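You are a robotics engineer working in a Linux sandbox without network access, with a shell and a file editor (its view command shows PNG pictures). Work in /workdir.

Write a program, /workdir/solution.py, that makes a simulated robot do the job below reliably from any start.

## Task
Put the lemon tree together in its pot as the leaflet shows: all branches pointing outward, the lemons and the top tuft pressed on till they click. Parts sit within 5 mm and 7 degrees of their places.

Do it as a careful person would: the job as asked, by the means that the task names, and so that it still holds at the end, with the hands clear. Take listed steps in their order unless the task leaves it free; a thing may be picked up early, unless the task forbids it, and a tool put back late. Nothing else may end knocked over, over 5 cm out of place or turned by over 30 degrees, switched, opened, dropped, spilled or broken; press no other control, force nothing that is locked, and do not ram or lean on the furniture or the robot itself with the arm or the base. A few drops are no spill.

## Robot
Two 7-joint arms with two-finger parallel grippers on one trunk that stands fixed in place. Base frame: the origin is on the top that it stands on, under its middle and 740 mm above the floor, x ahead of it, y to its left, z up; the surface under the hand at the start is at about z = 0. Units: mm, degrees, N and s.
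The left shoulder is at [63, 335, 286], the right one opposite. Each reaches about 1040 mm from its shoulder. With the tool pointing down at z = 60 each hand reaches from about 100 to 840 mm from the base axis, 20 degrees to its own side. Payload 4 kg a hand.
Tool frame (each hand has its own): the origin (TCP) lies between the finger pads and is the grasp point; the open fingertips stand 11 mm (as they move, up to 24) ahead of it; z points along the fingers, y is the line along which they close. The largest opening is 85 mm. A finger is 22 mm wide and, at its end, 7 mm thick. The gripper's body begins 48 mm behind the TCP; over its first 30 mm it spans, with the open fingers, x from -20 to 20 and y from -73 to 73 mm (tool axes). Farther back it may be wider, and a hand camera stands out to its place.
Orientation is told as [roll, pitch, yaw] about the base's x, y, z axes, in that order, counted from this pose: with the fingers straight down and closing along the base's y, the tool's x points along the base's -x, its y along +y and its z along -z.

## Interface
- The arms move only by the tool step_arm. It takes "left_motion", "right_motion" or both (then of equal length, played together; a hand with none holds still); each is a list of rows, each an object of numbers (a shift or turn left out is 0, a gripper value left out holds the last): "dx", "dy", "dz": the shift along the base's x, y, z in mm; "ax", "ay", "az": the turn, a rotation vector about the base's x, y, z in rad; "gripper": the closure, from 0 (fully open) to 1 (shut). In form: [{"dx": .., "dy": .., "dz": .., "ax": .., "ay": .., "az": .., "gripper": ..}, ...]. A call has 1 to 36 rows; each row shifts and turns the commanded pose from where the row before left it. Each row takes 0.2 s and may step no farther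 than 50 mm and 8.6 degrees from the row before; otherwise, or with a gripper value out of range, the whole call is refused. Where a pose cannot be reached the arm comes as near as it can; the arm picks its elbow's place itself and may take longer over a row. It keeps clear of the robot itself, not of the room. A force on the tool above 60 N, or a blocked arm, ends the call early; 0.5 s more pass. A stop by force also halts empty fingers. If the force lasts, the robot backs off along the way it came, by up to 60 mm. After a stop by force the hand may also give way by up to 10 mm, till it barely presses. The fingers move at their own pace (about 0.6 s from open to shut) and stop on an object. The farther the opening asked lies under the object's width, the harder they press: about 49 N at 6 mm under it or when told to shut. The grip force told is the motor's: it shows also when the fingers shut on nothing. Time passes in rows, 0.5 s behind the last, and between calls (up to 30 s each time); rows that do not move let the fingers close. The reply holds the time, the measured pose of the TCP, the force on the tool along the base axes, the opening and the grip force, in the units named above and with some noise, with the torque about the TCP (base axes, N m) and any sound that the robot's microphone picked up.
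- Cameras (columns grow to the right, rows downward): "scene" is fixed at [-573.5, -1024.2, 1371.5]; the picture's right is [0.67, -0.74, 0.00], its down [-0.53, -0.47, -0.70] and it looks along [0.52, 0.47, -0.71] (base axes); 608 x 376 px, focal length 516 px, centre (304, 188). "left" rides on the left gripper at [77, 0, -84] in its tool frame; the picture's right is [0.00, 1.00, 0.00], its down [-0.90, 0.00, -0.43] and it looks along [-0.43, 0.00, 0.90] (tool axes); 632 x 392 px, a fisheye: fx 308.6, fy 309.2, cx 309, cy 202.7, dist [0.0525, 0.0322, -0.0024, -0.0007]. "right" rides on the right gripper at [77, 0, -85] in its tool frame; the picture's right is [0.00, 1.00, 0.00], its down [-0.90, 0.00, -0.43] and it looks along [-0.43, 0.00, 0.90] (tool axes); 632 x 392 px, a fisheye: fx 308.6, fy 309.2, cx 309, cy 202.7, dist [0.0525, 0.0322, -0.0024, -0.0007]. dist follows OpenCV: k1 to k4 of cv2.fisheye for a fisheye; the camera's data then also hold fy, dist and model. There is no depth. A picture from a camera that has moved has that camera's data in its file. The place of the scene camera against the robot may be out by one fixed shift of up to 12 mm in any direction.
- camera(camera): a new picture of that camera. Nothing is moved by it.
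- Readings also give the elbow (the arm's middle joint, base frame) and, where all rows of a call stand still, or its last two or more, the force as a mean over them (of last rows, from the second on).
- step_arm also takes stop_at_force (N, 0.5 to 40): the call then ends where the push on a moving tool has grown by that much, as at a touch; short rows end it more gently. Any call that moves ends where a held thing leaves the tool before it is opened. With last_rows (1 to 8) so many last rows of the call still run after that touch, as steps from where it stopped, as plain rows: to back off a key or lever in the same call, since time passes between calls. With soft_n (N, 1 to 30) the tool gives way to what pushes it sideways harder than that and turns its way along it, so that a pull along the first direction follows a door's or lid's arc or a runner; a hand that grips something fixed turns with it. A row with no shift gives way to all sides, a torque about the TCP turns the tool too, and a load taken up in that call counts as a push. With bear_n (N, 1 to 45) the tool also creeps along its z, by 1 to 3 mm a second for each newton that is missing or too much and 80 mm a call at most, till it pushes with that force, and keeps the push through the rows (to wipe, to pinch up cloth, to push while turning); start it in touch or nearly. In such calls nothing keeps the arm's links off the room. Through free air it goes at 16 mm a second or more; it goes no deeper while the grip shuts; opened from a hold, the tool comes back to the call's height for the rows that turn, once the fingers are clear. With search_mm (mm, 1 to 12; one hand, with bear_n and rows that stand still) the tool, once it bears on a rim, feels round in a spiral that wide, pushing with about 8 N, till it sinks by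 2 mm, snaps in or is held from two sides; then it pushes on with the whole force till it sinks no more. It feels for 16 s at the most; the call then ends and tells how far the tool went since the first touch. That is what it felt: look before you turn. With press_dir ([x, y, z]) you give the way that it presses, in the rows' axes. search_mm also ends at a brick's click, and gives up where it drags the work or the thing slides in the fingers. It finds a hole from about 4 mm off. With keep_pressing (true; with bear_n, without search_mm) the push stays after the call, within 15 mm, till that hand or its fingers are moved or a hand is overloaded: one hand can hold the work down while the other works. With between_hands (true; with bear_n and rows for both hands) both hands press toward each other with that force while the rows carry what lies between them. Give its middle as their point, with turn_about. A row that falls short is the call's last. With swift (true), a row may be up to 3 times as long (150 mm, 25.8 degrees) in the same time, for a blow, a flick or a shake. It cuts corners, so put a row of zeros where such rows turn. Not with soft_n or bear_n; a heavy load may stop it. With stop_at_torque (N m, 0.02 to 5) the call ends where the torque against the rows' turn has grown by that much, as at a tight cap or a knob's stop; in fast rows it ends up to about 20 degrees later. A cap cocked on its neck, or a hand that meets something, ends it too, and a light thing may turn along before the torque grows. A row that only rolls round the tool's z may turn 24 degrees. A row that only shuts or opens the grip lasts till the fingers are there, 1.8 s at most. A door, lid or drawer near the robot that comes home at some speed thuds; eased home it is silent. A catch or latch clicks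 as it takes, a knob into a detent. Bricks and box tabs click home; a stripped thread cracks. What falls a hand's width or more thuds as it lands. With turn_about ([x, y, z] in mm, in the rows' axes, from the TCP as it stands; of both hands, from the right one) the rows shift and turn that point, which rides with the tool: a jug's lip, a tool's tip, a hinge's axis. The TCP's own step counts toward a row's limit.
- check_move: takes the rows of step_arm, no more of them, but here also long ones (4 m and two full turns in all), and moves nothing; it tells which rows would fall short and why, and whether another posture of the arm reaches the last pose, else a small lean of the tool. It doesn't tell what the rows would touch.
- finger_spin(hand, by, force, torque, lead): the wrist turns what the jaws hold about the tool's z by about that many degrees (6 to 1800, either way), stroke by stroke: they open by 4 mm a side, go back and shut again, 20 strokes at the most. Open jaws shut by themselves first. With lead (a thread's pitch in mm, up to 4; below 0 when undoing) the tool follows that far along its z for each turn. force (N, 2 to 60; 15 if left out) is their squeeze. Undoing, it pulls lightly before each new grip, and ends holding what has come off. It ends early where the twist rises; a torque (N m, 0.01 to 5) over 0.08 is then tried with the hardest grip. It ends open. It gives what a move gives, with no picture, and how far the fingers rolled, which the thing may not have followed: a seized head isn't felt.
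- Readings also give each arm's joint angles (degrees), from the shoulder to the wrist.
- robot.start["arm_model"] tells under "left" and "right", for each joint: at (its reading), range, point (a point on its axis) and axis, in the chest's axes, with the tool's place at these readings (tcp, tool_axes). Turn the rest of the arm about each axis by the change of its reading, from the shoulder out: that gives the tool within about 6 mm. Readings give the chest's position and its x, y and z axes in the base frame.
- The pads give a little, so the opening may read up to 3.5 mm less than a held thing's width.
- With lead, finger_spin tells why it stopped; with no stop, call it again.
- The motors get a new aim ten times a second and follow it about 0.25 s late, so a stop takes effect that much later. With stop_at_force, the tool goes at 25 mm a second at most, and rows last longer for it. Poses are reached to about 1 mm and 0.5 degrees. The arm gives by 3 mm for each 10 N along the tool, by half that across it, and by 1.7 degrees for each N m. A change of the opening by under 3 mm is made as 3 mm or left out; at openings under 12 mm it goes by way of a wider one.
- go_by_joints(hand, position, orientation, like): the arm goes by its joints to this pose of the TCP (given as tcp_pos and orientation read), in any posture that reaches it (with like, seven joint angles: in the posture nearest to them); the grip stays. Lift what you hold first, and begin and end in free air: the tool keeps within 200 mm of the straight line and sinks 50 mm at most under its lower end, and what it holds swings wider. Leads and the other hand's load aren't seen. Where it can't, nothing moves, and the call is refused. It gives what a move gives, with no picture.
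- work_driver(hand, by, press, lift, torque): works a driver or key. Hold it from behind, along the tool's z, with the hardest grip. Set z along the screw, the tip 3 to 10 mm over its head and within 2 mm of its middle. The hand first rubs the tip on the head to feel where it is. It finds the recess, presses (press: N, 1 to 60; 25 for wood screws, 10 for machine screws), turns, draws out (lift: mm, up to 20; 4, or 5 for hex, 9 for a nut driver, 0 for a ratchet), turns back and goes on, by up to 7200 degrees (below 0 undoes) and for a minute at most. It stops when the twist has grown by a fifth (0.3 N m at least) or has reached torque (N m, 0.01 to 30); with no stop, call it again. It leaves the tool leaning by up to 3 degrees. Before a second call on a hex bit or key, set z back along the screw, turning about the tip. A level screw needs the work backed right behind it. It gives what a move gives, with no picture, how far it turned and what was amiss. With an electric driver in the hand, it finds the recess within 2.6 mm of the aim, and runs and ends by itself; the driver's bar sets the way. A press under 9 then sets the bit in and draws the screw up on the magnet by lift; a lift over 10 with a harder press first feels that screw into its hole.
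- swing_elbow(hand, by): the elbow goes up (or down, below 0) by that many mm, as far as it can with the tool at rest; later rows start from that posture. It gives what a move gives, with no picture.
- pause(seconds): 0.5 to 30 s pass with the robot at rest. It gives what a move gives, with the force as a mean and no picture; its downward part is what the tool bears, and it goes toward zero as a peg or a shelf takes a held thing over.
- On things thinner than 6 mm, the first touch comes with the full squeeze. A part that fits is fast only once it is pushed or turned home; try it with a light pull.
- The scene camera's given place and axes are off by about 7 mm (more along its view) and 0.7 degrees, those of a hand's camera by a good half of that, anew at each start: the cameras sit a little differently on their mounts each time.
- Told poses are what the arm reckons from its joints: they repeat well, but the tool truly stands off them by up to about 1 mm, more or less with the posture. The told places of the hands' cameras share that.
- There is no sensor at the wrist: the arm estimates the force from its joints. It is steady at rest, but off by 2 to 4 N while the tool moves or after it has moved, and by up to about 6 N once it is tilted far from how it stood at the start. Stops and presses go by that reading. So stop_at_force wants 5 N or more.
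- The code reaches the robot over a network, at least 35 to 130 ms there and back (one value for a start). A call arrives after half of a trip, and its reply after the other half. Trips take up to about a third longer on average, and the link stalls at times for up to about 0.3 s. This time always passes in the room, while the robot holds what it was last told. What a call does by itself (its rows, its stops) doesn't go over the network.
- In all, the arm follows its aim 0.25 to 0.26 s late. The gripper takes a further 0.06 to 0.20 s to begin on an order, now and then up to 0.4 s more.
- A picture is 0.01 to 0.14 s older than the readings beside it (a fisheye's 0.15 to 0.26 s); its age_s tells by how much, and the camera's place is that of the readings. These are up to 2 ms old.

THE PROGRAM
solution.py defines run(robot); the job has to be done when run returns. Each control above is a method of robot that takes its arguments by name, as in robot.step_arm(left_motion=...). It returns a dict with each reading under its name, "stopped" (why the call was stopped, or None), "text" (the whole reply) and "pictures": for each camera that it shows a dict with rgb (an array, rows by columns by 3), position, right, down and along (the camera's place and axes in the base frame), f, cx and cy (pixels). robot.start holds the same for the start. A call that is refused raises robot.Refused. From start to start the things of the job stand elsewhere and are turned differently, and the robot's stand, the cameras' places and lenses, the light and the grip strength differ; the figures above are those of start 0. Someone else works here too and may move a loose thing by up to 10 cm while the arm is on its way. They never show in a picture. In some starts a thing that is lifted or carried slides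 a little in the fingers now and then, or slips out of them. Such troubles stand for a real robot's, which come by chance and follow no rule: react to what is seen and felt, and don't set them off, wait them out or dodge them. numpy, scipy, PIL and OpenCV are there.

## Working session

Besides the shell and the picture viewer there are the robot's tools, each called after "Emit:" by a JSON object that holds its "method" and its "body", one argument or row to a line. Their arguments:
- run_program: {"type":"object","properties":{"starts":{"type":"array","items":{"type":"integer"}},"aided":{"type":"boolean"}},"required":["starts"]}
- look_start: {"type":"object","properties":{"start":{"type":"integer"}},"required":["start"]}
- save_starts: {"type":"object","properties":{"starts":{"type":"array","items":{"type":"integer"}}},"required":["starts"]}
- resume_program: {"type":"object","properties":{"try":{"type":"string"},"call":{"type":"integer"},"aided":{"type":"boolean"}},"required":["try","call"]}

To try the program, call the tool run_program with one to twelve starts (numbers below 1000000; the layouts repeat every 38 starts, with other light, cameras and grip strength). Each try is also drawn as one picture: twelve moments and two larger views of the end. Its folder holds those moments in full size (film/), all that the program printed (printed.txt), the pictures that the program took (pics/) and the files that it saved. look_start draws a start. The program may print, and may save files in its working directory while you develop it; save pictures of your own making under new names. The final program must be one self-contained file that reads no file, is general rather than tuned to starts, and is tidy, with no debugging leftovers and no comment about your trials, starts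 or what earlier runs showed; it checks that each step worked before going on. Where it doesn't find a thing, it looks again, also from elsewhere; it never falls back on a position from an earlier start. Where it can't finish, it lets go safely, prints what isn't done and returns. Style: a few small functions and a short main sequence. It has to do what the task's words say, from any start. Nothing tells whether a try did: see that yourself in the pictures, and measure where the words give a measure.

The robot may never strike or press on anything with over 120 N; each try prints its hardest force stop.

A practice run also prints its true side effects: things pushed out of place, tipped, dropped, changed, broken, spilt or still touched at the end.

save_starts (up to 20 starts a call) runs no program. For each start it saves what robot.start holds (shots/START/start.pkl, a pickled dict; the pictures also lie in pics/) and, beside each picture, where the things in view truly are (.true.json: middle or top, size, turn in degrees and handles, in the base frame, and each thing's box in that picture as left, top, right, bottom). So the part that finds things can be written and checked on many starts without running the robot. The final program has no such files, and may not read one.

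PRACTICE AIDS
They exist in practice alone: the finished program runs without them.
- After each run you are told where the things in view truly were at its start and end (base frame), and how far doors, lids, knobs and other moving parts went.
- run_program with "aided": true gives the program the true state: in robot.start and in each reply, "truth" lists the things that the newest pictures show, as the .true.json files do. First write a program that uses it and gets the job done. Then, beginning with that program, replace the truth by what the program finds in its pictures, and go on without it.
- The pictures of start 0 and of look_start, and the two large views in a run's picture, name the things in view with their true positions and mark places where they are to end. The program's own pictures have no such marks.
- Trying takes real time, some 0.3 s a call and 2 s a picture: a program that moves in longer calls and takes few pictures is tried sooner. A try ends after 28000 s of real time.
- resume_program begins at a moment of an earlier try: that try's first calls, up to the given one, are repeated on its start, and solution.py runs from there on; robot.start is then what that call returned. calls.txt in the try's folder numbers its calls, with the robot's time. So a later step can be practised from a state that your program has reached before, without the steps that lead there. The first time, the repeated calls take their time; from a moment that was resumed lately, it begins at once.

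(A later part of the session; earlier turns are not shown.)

```bash
cd /workdir && cat src/s20_view.py src/s25_fit.py src/s30_parts.py
```

```text
from s10_kin import *


# ---------------------------------------------------------------- pictures

class Shot:
    """A hand camera's picture, with the tools' poses and the robot's body at that time."""

    def __init__(self, picture, hand, tools, body, mounts):
        self.hand, self.tools, self.body, self.mounts = hand, tools, body, mounts
        self.rgb = np.ascontiguousarray(picture["rgb"], np.uint8)
        self.size = np.array(self.rgb.shape[1::-1])
        self.told = frame_from(picture["along"], picture["down"], picture["position"])
        self.focal = np.array([picture["f"], picture.get("fy", picture["f"])])
        self.centre = np.array([picture["cx"], picture["cy"]])
        self.dist = np.r_[np.asarray(picture["dist"])[::-1], 1]
        self.maps, self.shake = None, np.zeros(6)

    @property
    def camera(self):
        return self.told @ self.mounts[self.hand] @ pose(spin(self.shake[3:]), self.shake[:3])

    def project(self, points, camera=None):
        """Pixels and distances of points in the base frame."""
        camera = self.camera if camera is None else camera
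        local = (points - camera[:3, 3]) @ camera[:3, :3]
        radius = np.maximum(np.hypot(local[..., 0], local[..., 1]), 1e-6)
        angle = np.minimum(np.arctan2(radius, local[..., 2]), 1.5)
        scale = angle * np.polyval(self.dist, angle ** 2) / radius
        return local[..., :2] * scale[..., None] * self.focal + self.centre, np.hypot(radius, local[..., 2])

    def inside(self, pixels, border=0):
        return ((pixels >= border) & (pixels <= self.size - 1 - border)).all(-1)

    def rays(self, step):
        """The lines of sight, in base axes, of every so many pixels."""
        flat = (np.stack(np.meshgrid(*(np.arange(0, n, step) for n in self.size)), -1) - self.centre) / self.focal
        angles = np.linspace(0, 1.4, 200)
        angle = np.interp(np.linalg.norm(flat, axis=-1), angles * np.polyval(self.dist, angles ** 2), angles)[..., None]
        return np.concatenate([unit(flat) * np.sin(angle), np.cos(angle)], -1) @ self.camera[:3, :3].T

    def ground(self, step):
        """Where those lines meet the table's plane."""
        rays, eye = self.rays(step), self.camera[:3, 3]
        return eye + rays * eye[2] / np.maximum(-rays[..., 2:], 1e-3)

    def robot_depth(self):
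        """How far away the robot's own body is in each cell of the picture."""
        rays, centres = self.rays(CELL).astype(np.float32), self.body[:, :3] - self.camera[:3, 3]
        depth, dist = np.full(rays.shape[:2], 1e4, np.float32), np.linalg.norm(centres, axis=1)
        ahead = (centres @ self.camera[:3, 2] + self.body[:, 3] > 0.3 * dist) & (dist > self.body[:, 3] + 12)
        for centre, far, radius in zip(centres[ahead], dist[ahead], self.body[ahead, 3]):
            hit = rays @ centre.astype(np.float32) > np.sqrt(far ** 2 - (radius + 1) ** 2)
            depth[hit] = np.minimum(depth[hit], far - radius - 8)
        return depth


CELL = 3
SHADES = 56


def sample(image, pixels):
    """An image's values at an (n, m, 2) array of pixels."""
    return cv2.remap(image, pixels.astype(np.float32), None, cv2.INTER_LINEAR, borderMode=cv2.BORDER_REPLICATE) / np.float32(1)
from s20_view import *
from s15_shape import *


# ---------------------------------------------------------------- fitting shapes to pictures

def cells_of(shot, pixels):
    cells = np.clip((pixels / CELL + 0.5).astype(int), 0, (shot.size - 1) // CELL)
    return cells[..., 1], cells[..., 0]


def depth_map(shot, things, camera=None):
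    """How far away the robot or the nearest of these things is in each cell of the picture."""
    depth = np.full_like(shot.robot_depth, 1e4)
    for thing in things:
        pixels, dist = shot.project(apply(thing.shown(shot.tools), thing.shape.points), camera)
        keep = shot.inside(pixels)
        np.minimum.at(depth, cells_of(shot, pixels[keep]), dist[keep].astype(np.float32))
    return np.minimum(cv2.morphologyEx(depth, cv2.MORPH_OPEN, np.ones((3, 3))), shot.robot_depth)


def visible(shot, pixels, dist, depth, slack):
    return shot.inside(pixels, 5) & (dist < depth[cells_of(shot, pixels)] + slack)


def outline(shot, shape, frame, camera, depth):
    """The shape's edges that this picture should show: places, outward normals, lengths in pixels, colours."""
    back = np.linalg.inv(frame)
    sight = shape.edges[:, 0] - apply(back, camera[:3, 3])
    facing = np.einsum("nfk,nk->nf", shape.edges[:, 3:], unit(sight))
    keep = (facing[:, 0] * facing[:, 1] < 0) & ((shape.edge_colours != DARK) | (facing[:, 0] < -0.3))
    edges, colours = shape.edges[keep], shape.edge_colours[keep]
    across = np.cross(unit(sight[keep]), edges[:, 1])
    normals = unit((across * np.sign((across * edges[:, 2]).sum(1))[:, None]) @ back[:3, :3])
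    places = apply(frame, edges[:, 0])
    pixels, dist = shot.project(places, camera)
    seen = visible(shot, pixels, dist, depth, 12)
    if seen.any():
        # An edge in front of the shape's own colour does not show.
        zoom = shot.focal[0] / np.median(dist)
        behind = cKDTree(np.c_[shot.project(apply(frame, shape.points), camera)[0], 99 * shape.colours], balanced_tree=False)
        beside = shot.project(places + normals * (shape.grain + 1.5 / zoom), camera)[0]
        seen &= behind.query(np.c_[beside, 99 * colours], distance_upper_bound=0.7 * shape.grain * zoom)[0] > 99
    return places[seen], normals[seen], (np.linalg.norm(across, axis=1) * shot.focal[0] / dist)[seen], colours[seen]


def find_edges(shot, camera, places, normals, colours, reach):
    """How many pixels outward from each place its edge really lies, and how clear that edge is."""
    pixels, dist = shot.project(places, camera)
    step = (shot.project(places + normals * dist[:, None] / shot.focal[0], camera)[0] - pixels)[:, None]
    offsets = np.arange(-reach - 3, reach + 4.0)
    profile = np.zeros((len(places), len(offsets)), np.float32)
    for colour in np.unique(colours):
        rows = colours == colour
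        profile[rows] = sample(shot.maps[colour], pixels[rows, None] + offsets[:, None] * step[rows]) / SHADES
    drop = ndimage.correlate1d(profile, np.array([1, 2, 1, 0, -1, -2, -1]) / 4, axis=1)[:, 3:-3]
    best = np.argmax(np.minimum(drop, 0.7 + 0.1 * drop) * (1 - 0.5 * (offsets[3:-3] / reach) ** 2), 1)
    found, clear = offsets[3:-3][best], np.clip(2.5 * drop[np.arange(len(best)), best] - 0.5, 0, 1)
    for _ in range(2):
        rgb = sample(shot.rgb, pixels[:, None] + (found[:, None] + np.arange(-2.5, 2.6, 0.5))[..., None] * step)
        outer = rgb[:, -2:].mean(1)
        contrast = rgb[:, :2].mean(1) - outer
        share = np.einsum("nsk,nk->ns", rgb[:, 2:-2] - outer[:, None], contrast) / ((contrast ** 2).sum(1)[:, None] + 1)
        found = found + np.clip(0.5 * share.sum(1) - 1.75, -1, 1)
    return found, clear * np.clip(np.linalg.norm(contrast, axis=1) / 25, 0, 1)


def nudged(frame, change, pivot=(0, 0, 0)):
    """The frame after a shift and a small turn about the pivot."""
    return shift(change[:3] + pivot) @ pose(spin(change[3:])) @ shift(-np.asarray(pivot)) @ frame


def levers(frame, places, normals, pivot=(0, 0, 0)):
    """How far each place moves along its normal with shifts and turns in this frame's axes."""
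    normals = normals @ frame[:3, :3]
    return np.c_[normals, np.cross(apply(inv(frame), places) - pivot, normals)]


def edge_terms(shot, camera, thing, pivot, depth, reach):
    """A thing's edge offsets in one picture, their weights, and their levers for the thing and for the camera."""
    places, normals, lengths, colours = outline(shot, thing.shape, thing.shown(shot.tools), camera, depth)
    if len(places) < 6:
        return None
    offsets, clear = find_edges(shot, camera, places, normals, colours, reach)
    normals = normals * shot.focal[0] / np.linalg.norm(places - camera[:3, 3], axis=1)[:, None]
    home = shot.tools[thing.hand] if thing.hand else np.eye(4)
    return offsets, clear * np.minimum(lengths, 4) / 4, levers(home, places, normals, pivot), -levers(camera, places, normals)


def robust_step(terms, state, slack, scale):
    """The change of the state that best explains the edge offsets, with little heed to stray ones."""
    step = np.zeros(len(state))
    for _ in range(5):
        normal, pull = np.diag(slack ** -2), -state * slack ** -2
        for columns, offsets, weights, jac in terms:
            weighted = jac.T * weights / (1 + ((offsets - jac @ step[columns]) / scale) ** 2)
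            normal[np.ix_(columns, columns)] += weighted @ jac
            pull[columns] += weighted @ offsets
        step = np.linalg.solve(normal, pull)
    return step


def play(mm, degrees):
    """How far a pose may be off, along and about its three axes."""
    return np.r_[np.broadcast_to(mm, 3), np.radians(np.broadcast_to(degrees, 3))] + 1e-6


def fit(shots, free, things, reach=6, shake=None, mount=play(0, 0)):
    """Moves the free things (each with its play) till their outlines lie on the pictures' edges.

    A tuple of things moves as one. Each picture's camera may be off by its shake, which it keeps if that is given;
    with a play for the mount the cameras are calibrated too.
    """
    groups = [group if isinstance(group, tuple) else (group,) for group in free]
    pivots, starts = [group[0].middle() for group in groups], {thing: thing.frame for group in groups for thing in group}
    slack = np.concatenate([*free.values(), *(shake or [play(0.4, 0.06)] * len(shots)), mount, mount])
    state, block = np.zeros((len(slack) // 6, 6)), np.arange(len(slack)).reshape(-1, 6)
    state[len(free):-2] = [shot.shake for shot in shots]
    behind = [depth_map(shot, [thing for thing in things if thing not in starts]) for shot in shots]
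    for span in np.maximum(2, np.round(reach * 0.62 ** np.arange(3 + int(np.log2(reach)))).astype(int)):
        terms = []
        for k, shot in enumerate(shots):
            own, mounted = len(free) + k, HANDS.index(shot.hand) - 2
            camera = shot.told @ shot.mounts[shot.hand] @ nudged(np.eye(4), state[own] + state[mounted])
            depth = np.minimum(behind[k], depth_map(shot, starts, camera))
            for i, thing in ((i, thing) for i, group in enumerate(groups) for thing in group):
                found = edge_terms(shot, camera, thing, pivots[i] + state[i, :3], depth, span)
                if found:
                    terms.append((block[[i, own, mounted]].ravel(), *found[:2], np.hstack([*found[2:], found[3]])))
        state += robust_step(terms, state.ravel(), slack, 0.25 * span).reshape(-1, 6)
        for group, change, pivot in zip(groups, state, pivots):
            for thing in group:
                thing.frame = nudged(starts[thing], change, pivot)
    for shot, change in zip(shots, state[len(free):] if shake else ()):
        shot.shake = change
    for hand, change in zip(HANDS, state[-2:]):
        shots[0].mounts[hand] = shots[0].mounts[hand] @ nudged(np.eye(4), change)


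def agreement(shots, thing, things):
    """The share of a thing's outline in these pictures that has an edge of its colour, and that outline's length."""
    met = total = 0
    for shot in shots:
        depth = depth_map(shot, {thing, *things})
        places, normals, lengths, colours = outline(shot, thing.shape, thing.shown(shot.tools), shot.camera, depth)
        if len(places):
            offsets, clear = find_edges(shot, shot.camera, places, normals, colours, 3)
            near = abs(offsets) < 1.2 + 0.8 * shot.focal[0] / np.linalg.norm(places - shot.camera[:3, 3], axis=1)
            met, total = met + (lengths * near * (clear > 0.2)).sum(), total + lengths.sum()
    return met / max(total, 1), total
from s25_fit import *


# ---------------------------------------------------------------- the kit, as measured (mm)

def quarter_turns(frame, start=0):
    return turn(Z, start + 90 * np.arange(4)) @ frame


def with_sockets(shape, sockets, width):
    for socket in sockets:
        shape.mark(apply(socket, square(width)))
    return shape


def with_leaves(shape, base, rows):
    """Leaves from one base: rows of tip, width, arch, roll and cup; those off the middle come in pairs."""
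    for (x, y, z), width, arch, roll, cup in rows:
        for side in (1, -1) if y else (1,):
            shape.leaf(base, (x, side * y, z), width, arch, side * roll, cup)
    return shape


def peg_shape():
    return Shape().skin([square(6.2), square(7.8) + 1.6 * Z, square(7.8) + 27.3 * Z], BARK)


def pot_shape():
    shape = Shape(2.5).lathe([(0, 56), (62, 64), (63, 67), (78, 67), (78, 61), (72, 61)], PLAIN)
    shape.add_surface(np.array([ring(r, 48) + 74 * Z for r in (17, 60)]), MOSS)
    return with_sockets(shape.mark(ring(15.8) + POT_SOCKET[:3, 3], False), [POT_SOCKET], 14)


def thick_shape():
    shape = Shape().tenon(14, 33.5, 1.5)
    shape.lathe([(0, 11.8), (9, 10.4), (43, 9.5), (49.6, 12.7), (55.8, 23.75), (77, 23.75)], BARK)
    return with_sockets(with_sockets(shape, [THIN_SOCKET], 10.55), BRANCH_SOCKETS, 8.55)


def thin_shape():
    shape = Shape().tenon(10, 22, 1.4).lathe([(0, 7.75), (28.4, 7.5), (37.7, 12.9), (44.3, 20.8), (65.1, 20.8)], BARK)
    shape.lathe([(65.1, 6.1), (95.1, 6.1)], BARK).lathe([(95.1, 3), (107.7, 3), (109.2, 1.5)], BARK)
    return with_sockets(shape, SPRIG_SOCKETS, 8.6)


def branch_shape():
    shape = peg_shape().stem([(0, 27.7, 5.5), (5, 31.8, 5.6), (12, 34.9, 5.6), (30, 33.7, 5.6), (66, 33.9, 5.6)])
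    shape.lathe([(33, 4.2), (43.6, 8.9)], LEAF, (69.3, 0, 0), 16).lathe([(43.6, 2.8), (56.4, 2.8)], LEAF, (69.3, 0, 0), 12)
    return with_leaves(shape, (69.8, 0, 32.4), [((125.2, 0, 26.2), 25.5, 6.9, 0, 0.2),
                                                ((105, 35.9, 20.3), 25.7, 6.6, 8, 0.2),
                                                ((73, 39.8, 10.2), 25.3, 6.5, 13, 0.16)])


def sprig_shape():
    shape = peg_shape().stem([(0, 27.9, 5.05), (6, 35.8, 5.05), (14, 41.1, 5.05), (28, 46.8, 5.05), (45.8, 52.1, 5.05)])
    shape.lathe([(58, 3), (65, 7)], PLAIN, (48, 0, 0), 8)
    return with_leaves(shape, (45.9, 0, 52.3), [((97.3, 0, 53.6), 23.6, 6.4, 0, 0.2),
                                                ((81.3, 28.1, 69.7), 23.6, 6.5, 7.7, 0.13),
                                                ((79.4, 23.8, 28.4), 23.7, 7.6, 8.5, 0.02)])


def lemon_shape():
    return Shape().lathe([(0, 4.5), (2, 9.8), (6, 14.9), (12, 18.9), (20, 21.3), (28, 22.3), (36, 21.8), (44, 19.1),
                          (50, 15.4), (54, 10.7), (58, 5.6), (61, 3.8), (62, 1)], PEEL)


def tuft_shape():
    shape = Shape().lathe([(0.5, 7.2), (2.5, 7.9), (28, 7.9), (33.8, 5.7)], BARK)
    for angle in (0, 120, 240):
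        shape.leaf((0, 0, 32.3), apply(turn(Z, angle), (23.9, 0, 74)), 21, 4.6, 0, 0.16)
        shape.leaf((0, 0, 31.7), apply(turn(Z, angle + 60), (12.2, 0, 83.7)), 21.6, 4.9, 0, 0.24)
    return shape


POT_SOCKET = shift([0, 0, 74.5])
THIN_SOCKET = shift([0, 0, 77])
BRANCH_SOCKETS = quarter_turns(shift([15.9, 0, 77]))
SPRIG_SOCKETS = quarter_turns(shift([13.6, 0, 65.1]), 45)
LEMON_SEAT = shift([69.3, 0, 43.6])
TUFT_SEAT = shift([0, 0, 95.1])
# The corner of the room, in the leaflet's frame.
WALLS = (788, 620, 0)

SHAPES = {"pot": pot_shape(), "thick trunk": thick_shape(), "thin trunk": thin_shape(), "branch": branch_shape(),
          "sprig": sprig_shape(), "lemon": lemon_shape(), "tuft": tuft_shape(),
          "rack": Shape(3).box((-160, -75, 0), (160, 75, 30), WOOD),
          "leaflet": Shape(6).skin([[(578, y, 0), (728, y, 262), (783, y, 0)] for y in (-213, 213)], PLAIN),
          "unseen": Shape(12).skin([[(-110, y, 0), (-110, y, 140), (658, y, 140), (728, y, 262), (783, y, 0)]
                                    for y in (-900, 900)], PLAIN)}
```

```bash
cd /workdir && cat src/s35_body.py src/s40_cell.py
```

```text
from s30_parts import *


# ---------------------------------------------------------------- the robot's body, as balls (x, y, z, radius)

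CAMERA = frame_from([-0.431, 0, 0.902], [-0.902, 0, -0.431], [77, 0, -84.5])


def chain_of_balls(a, b, radius, count, offsets=((0, 0, 0),)):
    centres = (np.linspace(a, b, count)[:, None] + np.array(offsets)).reshape(-1, 3)
    return np.c_[centres, np.full(len(centres), radius)]


def knuckle_angle(width):
    return np.arccos((width / 2 - 4.9) / 57.15)


def finger_tip(width):
    """How far the fingertips stand ahead of the TCP at this opening."""
    return 57.15 * np.sin(knuckle_angle(width)) - 32


def finger_balls(width):
    tip, side, crank = finger_tip(width), width / 2, knuckle_angle(width) - np.radians(56)
    pivot = np.array([0, side + 7.8, tip - 45.3])
    elbow, lever = pivot + (0, 18, -5.5), (0, 30.6 + 31.8 * np.cos(crank), 31.8 * np.sin(crank) - 83.4)
    finger = np.concatenate([
        chain_of_balls((0, side + 3.5, tip - 3.2), (0, side + 3.5, tip - 34), 3.6, 7, np.outer([-7.7, -2.6, 2.6, 7.7], X)),
        chain_of_balls((0, side + 7.5, tip - 11), (0, side + 7.5, tip - 38), 5.5, 5, np.outer([-4, 4], X)),
        chain_of_balls(pivot, elbow, 7.5, 3, np.outer([-7, 7], X)),
        chain_of_balls(elbow, lever, 8, 6, np.outer([-7, 7], X)),
        chain_of_balls(pivot, (0, 12.7, -77.4), 7, 7, np.outer([-13, 0, 13], X))])
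    return np.r_[finger, finger * [1, -1, 1, 1]]


PALM = np.concatenate([
    chain_of_balls((0, -11, -64), (0, 11, -64), 16, 2), chain_of_balls((0, -42, -84), (0, 42, -84), 15, 5),
    np.c_[ring(26, 8) - 112 * Z, np.full(8, 14)], chain_of_balls((0, 0, -135), (0, 0, -195), 41, 3),
    chain_of_balls((-42, 0, -94), (-42, 0, -108), 21, 2), chain_of_balls((58, -28, -152), (58, 28, -152), 21, 3),
    chain_of_balls((45, 0, -118), (62, 0, -110), 9, 2), [[81, 0, -97, 21]]])
POLE = np.concatenate([chain_of_balls((-70, 0, 60), (0, 0, 50), 48, 3), chain_of_balls((15, 0, 110), (65, 0, 120), 35, 3),
                       chain_of_balls((0, 0, 140), (-184, 0, 741), 30, 18), chain_of_balls((-184, 0, 760), (-110, 0, 850), 60, 3)])


def hand_balls(width):
    return np.r_[finger_balls(width), PALM]


def carry(frame, balls):
    centres = apply(frame, balls[:, :3])
    return np.concatenate([centres, np.broadcast_to(balls[:, 3:], centres.shape[:-1] + (1,))], -1)


def link_balls(arm, q):
    """Balls along the upper arm (6), the forearm (6) and the wrist (2)."""
    points, _, tool = arm.chain(q)
    shoulder, elbow, wrist = (points[..., i, None, :] for i in (1, 3, 5))
    centres = np.concatenate([shoulder + np.r_[0.2, np.linspace(0.42, 1, 5)][:, None] * (elbow - shoulder),
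                              elbow + np.linspace(0.17, 1, 6)[:, None] * (wrist - elbow),
                              apply(tool, np.outer([-270, -230], Z))], -2)
    radii = np.broadcast_to(np.repeat([62.0, 54, 47], [6, 6, 2])[:, None], centres.shape[:-1] + (1,))
    return np.concatenate([centres, radii], -1), tool


def column_balls(arm):
    return chain_of_balls(arm.shoulder * [1, 1, 0.03], arm.shoulder, 53, 9)


def robot_balls(arms, states):
    """The whole robot, given each hand's joint angles and opening."""
    balls = [POLE]
    for hand, (q, width) in states.items():
        links, tool = link_balls(arms[hand], q)
        balls += [column_balls(arms[hand]), links, carry(tool, hand_balls(width))]
    return np.concatenate(balls)


def ball_gap(a, b):
    """The least gap between each set of balls in a and the balls b."""
    dist = (a[..., :3] ** 2).sum(-1)[..., None] - 2 * a[..., :3] @ np.swapaxes(b[..., :3], -1, -2)
    dist = np.sqrt(np.maximum(dist + (b[..., :3] ** 2).sum(-1)[..., None, :], 0))
    return ((dist - b[..., None, :, 3]).min(-1) - a[..., 3]).min(-1)


class Space:
    """What a moving arm has to keep clear of: the table, the walls, things and the rest of the robot."""

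    def __init__(self, points, balls, corner):
        fine = balls[:, 3] < 10
        self.tree, self.fingers = cKDTree(points, balanced_tree=False), cKDTree(balls[fine, :3])
        self.balls, self.coarse, self.corner = balls, balls[~fine], corner

    def gap(self, balls, limit=40):
        """The least gap around each set of balls, up to the limit."""
        if balls[..., 0].size > 20000:
            return np.concatenate([self.gap(half, limit) for half in np.array_split(balls, 2)])
        centres, radii = balls[..., :3], balls[..., 3]
        free = np.minimum(centres[..., 2] + 1.5, (self.corner - centres[..., :2]).min(-1))
        for group, bound in ((radii <= 16, 16), (radii > 16, 62)):
            for tree, room in ((self.tree, 0), (self.fingers, ROBOT_ROOM + 7)):
                near = tree.query(centres[group], distance_upper_bound=bound + limit + room)[0]
                free[group] = np.minimum(free[group], near - room)
        return np.minimum((free - radii).min(-1), np.minimum(ball_gap(balls, self.coarse) - ROBOT_ROOM, limit))

    def link_gap(self, arm, q, limit=40):
        return self.gap(link_balls(arm, q)[0][..., 1:, :], limit)

    def arm_gap(self, arm, q, load, limit=40):
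        """The least gap around an arm in these postures, with these balls riding on its tool."""
        links, tool = link_balls(arm, q)
        riding = carry(tool, load)
        around = self.gap(np.concatenate([links[..., 1:, :], riding], -2), limit)
        return np.minimum(around, ball_gap(riding, links[..., :6, :]))


ROBOT_ROOM = 12


# ---------------------------------------------------------------- choosing postures and ways

SWIVELS = np.arange(-75, 76, 15)


def posture_costs(arm, tools, q_now=None):
    """The postures that about reach these tool poses, and what each costs (inf if it is of no use)."""
    q = arm.postures(tools, SWIVELS)
    degrees = np.degrees(np.nan_to_num(q))
    room = np.minimum(arm.margin(q), np.minimum(abs(degrees[..., 5]), degrees[..., 3] - 10))
    cost = (np.tile(SWIVELS, 4) / 45) ** 2 + (np.maximum(0, 25 - room) / 8) ** 2 + 2.0 * (degrees[..., 1] < -25)
    cost += 1.5 * (degrees[..., 5] < 0)
    if q_now is not None:
        cost += abs(degrees - np.degrees(q_now)).max(-1) / 50 + 1.5 * (degrees[..., 5] * q_now[5] < 0)
    return q, np.where(room > 8, cost, np.inf)


def clear_posture(arm, space, tools, q_now=None):
    """Postures along a short row of tool poses that keep the links clear, and their cost; or None."""
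    q, cost = (v[0] for v in posture_costs(arm, tools[:1], q_now))
    order = np.argsort(cost)[:min(10, np.isfinite(cost).sum())]
    if not len(order):
        return None
    rows, good = [q[order]], np.ones(len(order), bool)
    for tool in tools:
        row, miss = arm.polish(rows[-1], tool, 4)
        good &= (miss < 0.5) & (arm.margin(row) > 5) & (abs(row[:, 5]) > 0.1) & (row[:, 3] > 0.25)
        good &= space.link_gap(arm, row, 20) > 12
        rows.append(row)
    return (np.array(rows[1:])[:, np.argmax(good)], cost[order][np.argmax(good)]) if good.any() else None


def sweep(a, b, step=0.035):
    return np.linspace(a, b, int(abs(b - a).max() / step) + 2)


def route(arm, space, load, start, end, rng, direct=True):
    """Postures from start to end with clear, straight ways between them; None if none is found."""
    ends = np.array([start, end])
    end_gaps = space.arm_gap(arm, ends, load)

    def blocked(a, b):
        way = sweep(a, b)
        need = np.minimum(25, (end_gaps - 2 + 50 * abs(way[:, None] - ends).max(-1)).min(-1))
        return any((space.arm_gap(arm, way[k::4], load, 26) < need[k::4]).any() for k in (2, 0, 1, 3) if k < len(way))

    if direct and not blocked(start, end):
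        return [start, end]
    share = np.clip(rng.uniform(-0.3, 1.3, (500, 1)), 0, 1)
    nodes = start + share * (end - start) + rng.normal(size=(500, 7)) * rng.uniform(0.08, 0.7, (500, 1))
    back, up = rng.uniform(0, 220, (2, 30, 1, 1))
    drawn_back = arm.polish(ends + np.zeros((30, 1, 1)), shift(up * Z) @ arm.chain(ends)[2] @ shift(-back * Z))[0]
    nodes = np.r_[drawn_back.reshape(-1, 7), nodes]
    nodes = nodes[arm.margin(nodes) > 10]
    nodes = np.r_[ends, nodes[space.arm_gap(arm, nodes, load) > 34][:180]]
    cost = abs(nodes[:, None] - nodes).max(-1) + 0.3 * np.linalg.norm(nodes[:, None] - nodes, axis=-1) + 0.3
    cost[0, 1] = cost[1, 0] = np.inf
    passed = {}
    for _ in range(400):
        before = csgraph.dijkstra(cost, indices=1, return_predecessors=True)[1]
        path = [0]
        while path[-1] > 1 or len(path) == 1:
            path.append(before[path[-1]])
        if path[-1] < 0:
            break
        for a, b in zip(path, path[1:]):
            if (a, b) not in passed:
                passed[a, b] = not blocked(nodes[a], nodes[b])
            if not passed[a, b]:
                cost[a, b] = cost[b, a] = np.inf
                break
        else:
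            return list(nodes[path])
    return None


def legs(arm, a, b):
    """The way from a to b, cut into pieces on which the tool keeps near its straight line."""
    places = arm.chain(np.linspace(a, b, 15))[2][:, :3, 3]
    bow = np.linalg.norm(places - np.linspace(places[0], places[-1], 15), axis=1).max()
    if bow < 130 and places[:, 2].min() > places[[0, -1], 2].min() - 25:
        return [b]
    return legs(arm, a, (a + b) / 2) + legs(arm, (a + b) / 2, b)
from s35_body import *


# ---------------------------------------------------------------- the robot and what it knows

class Thing:
    """A part or fixture. Its frame is in the base frame or, while it is held, in that hand's tool frame."""

    def __init__(self, kind, frame, pinned=False):
        self.kind, self.frame, self.shape = kind, frame, SHAPES[kind]
        self.hand, self.seat, self.pinned, self.clicked, self.lost = None, None, pinned, False, False
        self.lay, self.tries = frame, 0

    def placed(self, tools):
        return tools[self.hand] @ self.frame if self.hand else self.frame

    def shown(self, tools):
        """Its frame as it looks: a sprig is soft, and is squeezed by a quarter between the pads."""
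        if self.hand and self.kind == "sprig":
            return tools[self.hand] @ np.diag([1, 0.75, 1, 1]) @ self.frame
        return self.placed(tools)

    def middle(self):
        return apply(self.frame, self.shape.points.mean(0))


def other(hand):
    return HANDS[hand == "left"]


class Cell:
    """The robot's readings, the things around it, and its moves."""

    def __init__(self, robot):
        self.robot, self.reading, self.rng = robot, robot.start, np.random.default_rng(1)
        self.arms = {hand: Arm(robot.start["arm_model"][hand], robot.start["chest position"]) for hand in HANDS}
        self.mounts, self.whites, self.ahead = {hand: np.eye(4) for hand in HANDS}, {}, {hand: [] for hand in HANDS}
        self.things, self.tried, self.corner = [], [], np.array([720, 690.0])

    def call(self, control, **arguments):
        try:
            self.reading = getattr(self.robot, control)(**arguments)
        except self.robot.Refused as refusal:
            raise NoWay(f"{control} was refused: {refusal}") from None
        for hand in filter(self.held, HANDS):
            self.held(hand).clicked |= "snap" in str(self.reading.get("heard"))
            if self.width(hand) < 3:
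                part = self.let_go(hand)
                part.lost = True
                raise Setback(f"the {part.kind} slipped out")
        return self.reading["stopped"]

    def let_go(self, hand):
        part = self.held(hand)
        part.frame, part.hand = part.placed(self.tools()), None
        return part

    def tool(self, hand):
        rot = Rotation.from_euler("xyz", self.reading[hand + "_orientation"], degrees=True).as_matrix()
        return pose(rot @ DOWN, self.reading[hand + "_tcp_pos"])

    def tools(self):
        return {hand: self.tool(hand) for hand in HANDS}

    def joints(self, hand):
        return np.radians(self.reading[hand + "_joint angles"])

    def width(self, hand):
        return float(np.clip(self.reading[hand + "_grip_width"], 0, 85))

    def force(self, hand):
        return np.array(self.reading[hand + "_contact_force"])

    def all(self, kind):
        return [thing for thing in self.things if thing.kind == kind]

    def seated(self, *kinds):
        return [thing for thing in self.things if thing.kind in kinds and thing.seat]

    def loose(self, *kinds):
        return [thing for thing in self.things if thing.kind in kinds and not (thing.seat or thing.hand)]

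    def held(self, hand):
        return next((thing for thing in self.things if thing.hand == hand), None)

    def free_hands(self):
        return [hand for hand in HANDS if not self.held(hand)]

    def load(self, hand):
        """The balls that ride on a tool: its hand and what that holds."""
        thing = self.held(hand)
        return np.concatenate([hand_balls(self.width(hand))] + ([carry(thing.frame, thing.shape.balls)] if thing else []))

    def body(self, hand, q=None):
        links, tool = link_balls(self.arms[hand], self.joints(hand) if q is None else q)
        return np.concatenate([links, carry(tool, self.load(hand))], -2)

    def space(self, hand, without=(), alone=False, later=()):
        """What this hand's arm has to keep clear of: with the other arm as it is and will later be, or alone."""
        points = [apply(thing.frame, thing.shape.points) for thing in self.things if not thing.hand and thing not in without]
        balls = [POLE] + [column_balls(arm) for arm in self.arms.values()]
        balls += [] if alone else [self.body(other(hand), q) for q in (None, *later)]
        return Space(np.concatenate(points), np.concatenate(balls), self.corner)

    def snap(self, hand):
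        self.call("pause", seconds=0.5)
        picture = self.robot.camera(camera=hand)["pictures"][hand]
        return Shot(picture, hand, self.tools(), robot_balls(self.arms, {h: (self.joints(h), self.width(h)) for h in HANDS}), self.mounts)

    def rows(self, hand, rows, **options):
        return self.call("step_arm", **{hand + "_motion": rows}, **options)

    def glide(self, hand, target, pace=30.0, **options):
        """Moves the tool straight to the target, at this many mm a row; tells why it stopped, if it did."""
        step, twist = gap(self.tool(hand), target)
        count = int(np.clip(np.ceil(max(np.linalg.norm(step) / pace, np.degrees(np.linalg.norm(twist)) / 6)), 1, 36))
        row = dict(zip(("dx", "dy", "dz", "ax", "ay", "az"), (np.r_[step, twist] / count).tolist()))
        return self.rows(hand, [row] * count, **options)

    def settle(self, hand, target, pace, **options):
        """Glides to the target, and once more for what is left, as a stretched arm lags; tells why it stopped, if it did."""
        stop = self.glide(hand, target, pace, **options)
        if stop or sum(apart(self.tool(hand), target)) < 1.5:
            return stop
        self.call("pause", seconds=0.5)
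        return self.glide(hand, target, 2, **options)

    def grip(self, hand, width):
        self.rows(hand, [{"gripper": float(np.clip(1 - width / 85, 0, 1))}])

    def travel(self, hand, postures):
        """Takes the arm to the first of these postures on a clear way; the other arm makes room for all of them."""
        if min(ball_gap(self.body(hand, q), self.body(other(hand))) for q in postures) > ROBOT_ROOM + 5:
            with contextlib.suppress(NoWay):
                return self.follow(hand, postures[0])
        if self.held(other(hand)):
            raise NoWay(f"no clear way for the {hand} arm")
        self.park(other(hand), postures)
        self.follow(hand, postures[0])

    def follow(self, hand, goal):
        arm = self.arms[hand]
        for attempt in range(4):
            way = route(arm, self.space(hand), self.load(hand), self.joints(hand), goal, self.rng, attempt == 0)
            if way is None:
                break
            with contextlib.suppress(NoWay):
                for a, b in zip(way, way[1:]):
                    for q in legs(arm, a, b):
                        self.swing(hand, q)
                return
        raise NoWay(f"no clear way for the {hand} arm")

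    def swing(self, hand, q, splits=2):
        """One move by the joints, made in halves if the arm refuses it."""
        tool = self.arms[hand].chain(q)[2]
        angles = Rotation.from_matrix(tool[:3, :3] @ DOWN).as_euler("xyz", degrees=True)
        try:
            stop = self.call("go_by_joints", hand=hand, position=tool[:3, 3].tolist(), orientation=angles.tolist(),
                             like=np.degrees(q).tolist())
        except NoWay:
            if not splits:
                raise
            self.swing(hand, (self.joints(hand) + q) / 2, splits - 1)
            return self.swing(hand, q, splits - 1)
        if stop or apart(self.tool(hand), tool)[0] > 10:
            raise Setback(f"the {hand} arm did not arrive: {stop}")
        if abs(self.joints(hand) - q).max() > 0.5:
            raise NoWay(f"the {hand} arm took another posture")

    def park(self, hand, later=()):
        """Draws the arm back, high over its own side of the table and clear of the other's later postures."""
        arm, side = self.arms[hand], 1 if hand == "left" else -1
        space, load = self.space(hand, later=later), self.load(hand)
        for x, y in ((280, 420), (60, 600), (-220, 420), (380, 200)):
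            tools = shift([x, side * y, 440]) @ turn(Z, np.arange(0, 360, 30)) @ pose(DOWN)
            q, cost = posture_costs(arm, tools, self.joints(hand))
            q = q.reshape(-1, 7)[np.argsort(cost, None)[:min(40, np.isfinite(cost).sum())]]
            for posture in q[space.arm_gap(arm, q, load) > 30][:1] if len(q) else ():
                with contextlib.suppress(NoWay):
                    return self.follow(hand, posture)
        raise NoWay(f"no room to park the {hand} arm")
```

```bash
cd /workdir && cat src/s45_colour.py src/s55_find.py src/s60_look.py
```

```text
from s40_cell import *


# ---------------------------------------------------------------- colours

# Log odds, as quadratic forms in a pixel's hue and brightness beside the table's.
COLOUR_MODEL = [[0.3, 7.2, -1.3, -3.5, 3.2, -3.4, 1.1, 1.0, -3.0, -2.3],      # bark
                [1.1, -5.3, -0.5, -2.3, 2.4, -1.1, 0.8, 2.4, 0.5, -0.2],      # leaf
                [-0.9, -2.3, 1.5, 4.0, 1.1, -0.2, -1.0, 2.3, 0.6, -0.2],      # peel
                [0.0, 4.2, 4.6, 2.5, -9.9, 8.4, 4.1, -0.6, -0.8, 0.7],        # rack wood
                [-4.4, -2.3, 7.2, -2.6, -6.6, -5.8, -2.3, -0.2, -2.4, -3.1],  # moss
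                [6.4, -2.4, -2.6, 1.6, -5.2, 1.1, -0.4, 2.6, 1.4, 2.9],       # white, grey and black
                [-1.7, 7.8, -4.8, 0.1, 9.3, -2.1, -4.5, -6.6, 3.3, 0.8],      # red floor boards
                [-0.8, -7.0, -4.1, 0.3, 5.7, 3.1, 2.2, -1.0, 0.3, 1.3]]       # teal paint


def table_white(shots):
    """The colour of the grey table in these pictures."""
    pixels = []
    for shot in shots:
        ground = shot.ground(CELL)
        middle = (abs(ground[..., :2] - (280, 20)) < (280, 400)).all(-1) & (shot.robot_depth > 5e3)
        pixels.append(shot.rgb[::CELL, ::CELL][middle])
    pixels = np.concatenate(pixels).astype(float)
    tint = np.ptp(np.log(pixels + 4), axis=1)
    pixels = pixels[tint < np.median(tint) + 0.03]
    return np.median(pixels[pixels.sum(1) > np.median(pixels.sum(1))], 0)


def paint(shot, white):
    """Gives a picture a map for each colour, of how likely each pixel shows it, and a map of darkness."""
    red, green, blue = np.log(cv2.GaussianBlur(np.float32(shot.rgb), (0, 0), 0.7) / np.float32(white) + 0.04).transpose(2, 0, 1)
    light = (red + green + blue) / 3
    terms = itertools.combinations_with_replacement([light * 0 + 1, 4 * (red - green), 4 * np.minimum(green - blue, 1.5), light], 2)
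    odds = np.tensordot(np.float32(COLOUR_MODEL), np.array([a * b for a, b in terms]), 1)
    odds = np.exp(odds - odds.max(0))
    maps = np.r_[odds[:DARK] / odds.sum(0), -1.2 * light[None]]
    # A lemon's shiny rim is as pale as wood.
    wide = np.ones((19, 19), np.uint8)
    maps[PEEL] += cv2.morphologyEx(maps[WOOD], cv2.MORPH_TOPHAT, wide) * cv2.dilate(maps[PEEL], wide)
    shot.maps = np.clip((maps + 0.6) * SHADES, 0, 255).astype(np.uint8)
    shot.cell_maps = np.array([cv2.blur(layer, (CELL, CELL))[::CELL, ::CELL] for layer in maps])
from s45_colour import *


# ---------------------------------------------------------------- finding things

GRID = 5
KIT = {"thick trunk": 1, "branch": 4, "lemon": 4, "thin trunk": 1, "tuft": 1, "sprig": 4}


def views_of(shots, depths, points, layers):
    """Sums over the pictures of the layers' values at these points, and how many pictures show each."""
    sums = counts = 0
    for shot, depth in zip(shots, depths):
        pixels, dist = shot.project(points, shot.camera.astype(np.float32))
        seen = visible(shot, pixels, dist, depth, 0)
        sums, counts = sums + layers(shot)[(..., *cells_of(shot, pixels))] * seen, counts + seen
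    return sums, counts


def find_leaflet(shots):
    """The leaflet, by its nine drawings; it always stands at the same place on the table, by the far wall."""
    places = np.stack(np.meshgrid(np.arange(-120.0, 71, 5), np.arange(-100, 700, 5), 0), -1)
    y, rise, aside, above = np.meshgrid((-135, 0, 135), (52, 140, 228), (0, -42, 42), (-10, 0, 10), indexing="ij")
    points = np.stack([568 + (rise + above) / 2, y + aside, (rise + above) * 0.866], -1) + places.reshape(-1, 1, 1, 1, 1, 3)
    sums, counts = views_of(shots, [shot.robot_depth for shot in shots], points, lambda shot: shot.cell_maps[DARK])
    dark = sums.sum(-1) / np.maximum(counts.sum(-1), 1)
    paper = dark[..., 1:].max(-1)
    contrast = (np.clip(dark[..., 0] - paper, -0.1, 0.3) - np.clip(paper - 0.1, 0, 0.2)) * counts.any(-1).all(-1)
    scores = ndimage.uniform_filter(contrast.sum((1, 2)).reshape(places.shape[:2]), 3)
    return Thing("leaflet", shift(places.reshape(-1, 3)[np.argmax(scores)]))


def table_of(things):
    """The lowest and the highest corner of the room over the table in which things may lie."""
    return apply(next(thing for thing in things if thing.kind == "leaflet").frame, [[-70, -935, 0], [775, 345, 135]])


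def open_view(shot, things):
    """How far each cell of a picture sees: to 0 where it shows a known part or looks past the table."""
    low, high = table_of(things)
    ground = shot.ground(CELL)[..., :2]
    parts = [thing for thing in things if thing.kind in KIT]
    taken = depth_map(shot, parts) < shot.robot_depth
    taken |= (ground[..., 0] < low[0]) | (ground[..., 1] < low[1]) | (ground[..., 1] > high[1])
    return np.where(taken, 0, depth_map(shot, [thing for thing in things if thing.kind not in KIT]))


class Evidence:
    """For the cells of a box, how far the pictures agree that each holds each colour."""

    def __init__(self, shots, depths, low, high):
        self.low = np.asarray(low, float)
        axes = [np.arange(a, b + 1, GRID, dtype=np.float32) for a, b in zip(low, high)]
        self.grid = np.zeros((DARK, *map(len, axes)), np.float32)
        for k, z in enumerate(axes[2]):
            cells = np.stack(np.broadcast_arrays(axes[0][:, None], axes[1], z), -1)
            sums, counts = views_of(shots, depths, cells, lambda shot: shot.cell_maps[:DARK])
            self.grid[..., k] = sums / (counts + 0.8)

    def peaks(self, colour, count):
        grid = ndimage.gaussian_filter(self.grid[colour], 0.7)
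        cells = np.argwhere((grid > 0.25) & (grid >= 0.93 * ndimage.maximum_filter(grid, 3)))
        places = self.low + GRID * cells[np.argsort(-grid[tuple(cells.T)])]
        return places[np.sort(thin_out(places, 9))[:count]]

    def score(self, shape, frames):
        points, colours, weights = shape.probes
        places = apply(frames.astype(np.float32), points)
        cells = np.clip(((places - self.low) / GRID + 0.5).astype(int), 0, np.array(self.grid.shape[1:]) - 1)
        sunk = np.maximum(0, -places[..., weights > 0, 2].min(-1))
        return self.grid[colours, cells[..., 0], cells[..., 1], cells[..., 2]] @ weights - 0.03 * sunk


def level(shots, things, z):
    low, high = table_of(things)
    return Evidence(shots, [open_view(shot, things) for shot in shots], (*low[:2], z), (*high[:2], z))


def find_racks(shots, things, mount=play(0, 0)):
    """The two wooden racks, as the largest patches of wood at their height."""
    evidence, racks = level(shots, things, 30), []
    wood = (evidence.grid[[WOOD, PEEL], ..., 0].sum(0) > 0.45).astype(np.uint8)
    wood = cv2.morphologyEx(cv2.morphologyEx(wood, cv2.MORPH_OPEN, np.ones((5, 5))), cv2.MORPH_CLOSE, np.ones((7, 7)))
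    patches = ndimage.label(wood)[0]
    for patch in np.argsort(-np.bincount(patches.ravel())[1:])[:2] + 1:
        centre, size, angle = cv2.minAreaRect(np.argwhere(patches == patch).astype(np.float32))
        racks.append(Thing("rack", shift(np.r_[evidence.low[:2] + GRID * np.array(centre), 0]) @ turn(Z, angle + 90 * (size[0] < size[1]))))
    fit(shots, dict.fromkeys(racks, play((10, 10, 0), (0, 0, 5))), things + racks, 10, mount=mount)
    return racks


def find_pot(shots, things):
    """The pot, as the largest patch of green at the height of its moss; its turn is that of the square socket."""
    evidence = level(shots, things, 74)
    moss = ndimage.gaussian_filter(evidence.grid[MOSS, ..., 0], 7)
    place = np.r_[evidence.low[:2] + GRID * np.array(np.unravel_index(np.argmax(moss), moss.shape)), 0]
    turns = shift(place) @ turn(Z, np.arange(0, 90, 18))
    return best_fit(shots, Thing("pot", turns[0]), things, turns, play((8, 8, 0), (0, 0, 15)), 12)


def best_fit(shots, thing, things, frames, slack, reach, loyalty=0.0):
    """Fits a thing from each of these poses and leaves it at the one that agrees best; the first has a head start."""
    tried = []
    for thing.frame in frames:
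        fit(shots, {thing: slack}, things, reach)
        tried.append((agreement(shots, thing, things)[0] + loyalty * (not tried), thing.frame))
    thing.frame = max(tried, key=lambda entry: entry[0])[1]
    return thing


def climb(evidence, shape, frames, pivot, scale, rng):
    """Shakes these poses, ever more gently, into better agreement with the evidence."""
    for size in 0.8 ** np.arange(9):
        changes = rng.normal(size=(len(frames), 24, 6)) * scale * size
        changes[:, 0] = 0
        middles = apply(frames, pivot)[:, None]
        tries = pose(spin(changes[..., 3:]), middles + changes[..., :3]) @ shift(-middles) @ frames[:, None]
        frames = tries[np.arange(len(frames)), np.argmax(evidence.score(shape, tries), 1)]
    return frames


def distinct(kind, frames, pivot, mm, turned):
    """These poses without the ones that are close to an earlier one."""
    axes = [0, 2] if kind in ("branch", "sprig") else [] if kind == "lemon" else [2]
    keys = np.c_[apply(frames, pivot) / mm, frames[:, :3, axes].reshape(len(frames), -1) / turned]
    keep = np.ones(len(frames), bool)
    for i, key in enumerate(keys):
        if keep[i]:
            keep[i + 1:] &= abs(keys[i + 1:] - key).max(1) > 1
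    return frames[keep]


def guesses(evidence, kind, pinned, rng):
    """Poses at which the evidence speaks for a part: standing on a rack's pin, or lying anyhow."""
    shape = SHAPES[kind]
    core = np.concatenate(shape.cores[min(shape.cores)])
    pivot = core[np.argmin(np.linalg.norm(core - core.mean(0), axis=1))]
    frames = [np.zeros((0, 4, 4))]
    for peak in evidence.peaks(min(shape.cores), 400):
        tries = (shift([*peak[:2], 30]) @ turn(Z, np.arange(0, 120, 15)) if pinned
                 else pose(Rotation.random(1000, rng).as_matrix(), peak) @ shift(-pivot))
        scores = evidence.score(shape, tries)
        best = np.argsort(-scores)[:1 if pinned else 4]
        frames.append(tries[best[scores[best] > 0.12]])
    frames = np.concatenate(frames)
    if len(frames):
        frames = distinct(kind, frames[np.argsort(-evidence.score(shape, frames))], pivot, 12, 0.45)[:400]
        frames = climb(evidence, shape, frames, pivot, play((4, 4, 0), (0, 0, 9)) if pinned else play(4, 12), rng)
        scores = evidence.score(shape, frames)
        frames = distinct(kind, frames[np.argsort(-scores)], pivot, 14, 0.5)[:(scores > 0.2).sum()]
    return frames[:120]


def loose_play(thing):
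    return play((5, 5, 0.2), (0.1, 0.1, 15)) if thing.pinned else play(5, 12)


class Offer:
    """A guess at a part, with the cells that it covers in each picture and how well they have its colours."""

    def __init__(self, part, shots, depths, fitted=False):
        self.part, self.fitted, self.prints = part, fitted, {}
        points = apply(part.frame, part.shape.points[::1 if fitted else 2])
        colours = part.shape.colours[::1 if fitted else 2]
        for shot, depth in zip(shots, depths):
            if shot.inside(shot.project(points[::40])[0]).any():
                pixels, dist = shot.project(points)
                seen = visible(shot, pixels, dist, depth, 3) & (colours < DARK)
                cells = np.ravel_multi_index(cells_of(shot, pixels[seen]), depth.shape)
                likely = shot.cell_maps.reshape(-1, depth.size)[colours[seen], cells]
                order = np.argsort(-likely)
                cells, first = np.unique(cells[order], return_index=True)
                self.prints[shot] = cells, likely[order][first]

    def gain(self, free):
        return sum((likely - 0.4) @ free[shot][cells] for shot, (cells, likely) in self.prints.items())

    def area(self):
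        return 1 + sum(len(cells) for cells, _ in self.prints.values())

    def promise(self, free):
        return self.gain(free) * (1.1 if self.part.pinned else 1) + (0 if self.fitted else 0.12 * self.area())


def find_parts(shots, things, kinds, rng, box=None):
    """Those of the wanted parts that the pictures show besides the known things; the best explanations come first."""
    depths = [open_view(shot, things) for shot in shots]
    evidence = Evidence(shots, depths, *(box or table_of(things)))
    offers = [Offer(Thing(kind, frame, pinned), shots, depths) for kind in dict.fromkeys(kinds)
              for pinned in {False, kind in ("lemon", "tuft")} for frame in guesses(evidence, kind, pinned, rng)]
    free, found, kinds = {shot: np.ones(depths[0].size, bool) for shot in shots}, [], list(kinds)
    while offers:
        offer = max(offers, key=lambda entry: entry.promise(free))
        offers.remove(offer)
        if not offer.fitted:
            fit(list(offer.prints), {offer.part: loose_play(offer.part)}, things + found)
            offers.append(Offer(offer.part, shots, depths, True))
        elif offer.gain(free) > 0.1 * offer.area():
            found.append(offer.part)
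            kinds.remove(offer.part.kind)
            for shot, (cells, _) in offer.prints.items():
                free[shot][cells] = False
        offers = [entry for entry in offers if entry.part.kind in kinds and entry.gain(free) > -0.03 * entry.area()]
    return found
from s55_find import *


# ---------------------------------------------------------------- going to look

def share_in_sight(space, eye, points):
    """The share of these points that nothing hides from the eye."""
    rays = unit(eye - points)[:, None]
    marks = points[:, None] + np.arange(9, np.linalg.norm(eye - points[0]), 3.0)[:, None] * rays
    hidden = (space.tree.query(marks, distance_upper_bound=2.2)[0] < 2.2).any(1)
    return 1 - (hidden | (ball_gap(np.concatenate([marks, 0 * marks[..., :1]], -1), space.balls) < 0)).mean()


def share_in_frame(cameras, points):
    """For each camera pose, the share of the points that lie in the picture above the fingers."""
    local = apply(inv(cameras), points)
    across, down = np.degrees(np.arctan2(local[..., :2], local[..., 2:])).transpose(2, 0, 1)
    return ((abs(across) < 47) & (down > -30) & (down < np.where(abs(across) < 15, 25, 7))).mean(-1)


def viewpoint(cell, hand, points, distance, dislike, alone=False):
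    """A posture from which the hand's camera sees the points, and its cost. dislike rates the camera's bearings."""
    arm, target, count = cell.arms[hand], np.mean(points, 0), 4000
    bearings = unit(cell.rng.normal(size=(count, 3)))
    bearings[:, 2] = abs(bearings[:, 2])
    stretch = cell.rng.uniform(0, 1, count) ** 2
    places = target + (distance * (1 + 0.7 * stretch))[:, None] * bearings
    cameras = frame_from(-bearings, cell.rng.normal(size=(count, 3)), places) @ turn(X, -6)
    cost = dislike(bearings) + 2.5 * stretch + 6 * (1 - share_in_frame(cameras, points))
    tools = cameras @ inv(CAMERA)
    space, scene = cell.space(hand, alone=alone, later=cell.ahead[other(hand)]), cell.space(hand, alone=alone)
    load, best = cell.load(hand) if cell.held(hand) else hand_balls(85), (None, np.inf)
    for batch in np.array_split(np.argsort(cost), 25)[:20]:
        if cost[batch[0]] + 1 >= best[1]:
            break
        total = cost[batch] + posture_costs(arm, tools[batch], cell.joints(hand))[1].min(1)
        batch, total = batch[total < best[1]], total[total < best[1]]
        clear = space.gap(carry(tools[batch], load), 20) > 18
        for bound, i in sorted(zip(total[clear], batch[clear])):
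            if bound >= best[1]:
                break
            hidden = 8 * (1 - share_in_sight(scene, places[i], points))
            found = bound + hidden < best[1] and clear_posture(arm, space, tools[i, None], cell.joints(hand))
            if found and cost[i] + hidden + found[1] < best[1]:
                best = found[0][0], cost[i] + hidden + found[1]
    return best


def look(cell, hands, points, distance, dislike):
    """Takes a picture of the points with whichever of these hands gets the better view."""
    for far in distance * np.array([1, 1.25, 1.6]):
        choices = [(*viewpoint(cell, hand, points, far, dislike, not cell.held(other(hand))), hand) for hand in hands]
        q, _, hand = min(choices, key=lambda choice: choice[1])
        if q is not None:
            with contextlib.suppress(NoWay):
                cell.travel(hand, [q])
                if not cell.held(hand) and cell.width(hand) < 80:
                    cell.grip(hand, 85)
                return take(cell, hand)
    raise NoWay("no place to look from")


def take(cell, hand):
    shot = cell.snap(hand)
    paint(shot, cell.whites[hand])
    return shot


def near_to(bearing, degrees):
    """A dislike that grows as bearings leave this one."""
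    return lambda bearings: (np.degrees(np.arccos(np.clip(bearings @ unit(bearing), -1, 1))) / degrees) ** 2


def across_from(shots, target, rise=50):
    """A dislike of bearings near those of earlier pictures, and of those far from this many degrees of rise."""
    earlier = unit([shot.camera[:3, 3] - target for shot in shots]).reshape(-1, 3)
    return lambda bearings: (4 * ((bearings @ earlier.T) ** 4).max(1, initial=0)
                             + ((np.degrees(np.arcsin(bearings[:, 2])) - rise) / 18) ** 2)


def look_around(cell, points, distance, count, shots=(), hands=HANDS):
    """So many more pictures of the points, each from another side."""
    shots = list(shots)
    for _ in range(count):
        shots.append(look(cell, hands, points, distance, across_from(shots, points.mean(0))))
    return shots


def overview(cell, leaflet, stray=0.0):
    """Pictures of the whole table from above, their bearings straying by so much."""
    shots = []
    for row, aside in enumerate((200, -40, -280, -520, -750)):
        y = leaflet.frame[1, 3] + aside
        for x, lean in ((560, -0.3), (350, 0), (130, 0.3))[::-1 if row % 2 else 1]:
            bearing = (lean, -y / 2500, 1) + stray * cell.rng.normal(size=3) * (1, 1, 0)
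            with contextlib.suppress(NoWay):
                shots.append(look(cell, [HANDS[int(y < 0)]], np.array([[x + 150 * lean, y * 0.93, 150.0]]), 250, near_to(bearing, 10)))
    return shots


def survey(cell):
    """The first pictures of the table; the leaflet is found first, as it tells where the table stands."""
    cell.whites = cell.whites or {hand: table_white([cell.snap(hand)]) for hand in HANDS}
    shots = [look(cell, ["left"], np.array([[650, y - 170, 170.0], [650, y + 170, 170]]), 340, near_to((-1, -lean, 1), 10))
             for y, lean in ((230, 0), (430, 0.3))]
    leaflet = find_leaflet(shots)
    cell.corner, cell.things[0].frame = apply(leaflet.frame, WALLS)[:2], shift(leaflet.frame[0, 3] * X)
    shots += overview(cell, leaflet)
    cell.whites = {hand: table_white([shot for shot in shots if shot.hand == hand]) for hand in HANDS}
    for shot in shots:
        paint(shot, cell.whites[shot.hand])
    return shots, leaflet


def calibrate(cell, shots):
    """Finds how the cameras really sit on the hands, from the things that stand at known heights."""
    fixed = [thing for thing in cell.things if thing.kind in ("pot", "rack") or thing.pinned]
    for reach in (6, 3):
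        fit(shots, dict.fromkeys(fixed, play((4, 4, 0), (0, 0, 4))), cell.things, reach, mount=play((3, 3, 5), 0.3))


def unseen_kinds(cell):
    return [kind for kind, count in KIT.items() for _ in range(count - len(cell.all(kind)))]


def get_to_know(cell):
    """Finds the fixtures and the parts, and calibrates the cameras. Till then the arms keep over all that may lie about."""
    cell.things = [Thing("unseen", shift(-70 * X))]
    shots, leaflet = survey(cell)
    things = [leaflet] + find_racks(shots, [leaflet], play((4, 4, 7), 0.4))
    pot = find_pot(shots, things)
    things += [pot] + find_parts(shots, things + [pot], ["lemon"] * 4, cell.rng)
    cell.things += things
    for hand in HANDS:
        shots += look_around(cell, apply(pot.frame @ POT_SOCKET, [[0, 0, 70.0]]), 150, 3, hands=[hand])
    cell.things = things
    calibrate(cell, shots)
    leaflet.frame = find_leaflet(shots[:8]).frame
    cell.corner = apply(leaflet.frame, WALLS)[:2]
    if min(agreement(some, pot, things)[0] for some in (shots[-6:-3], shots[-3:])) < 0.5:
        raise Setback("the pot is not where it was")
    for _ in range(2):
        if unseen_kinds(cell):
            cell.things += find_parts(shots, cell.things, unseen_kinds(cell), cell.rng)
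```

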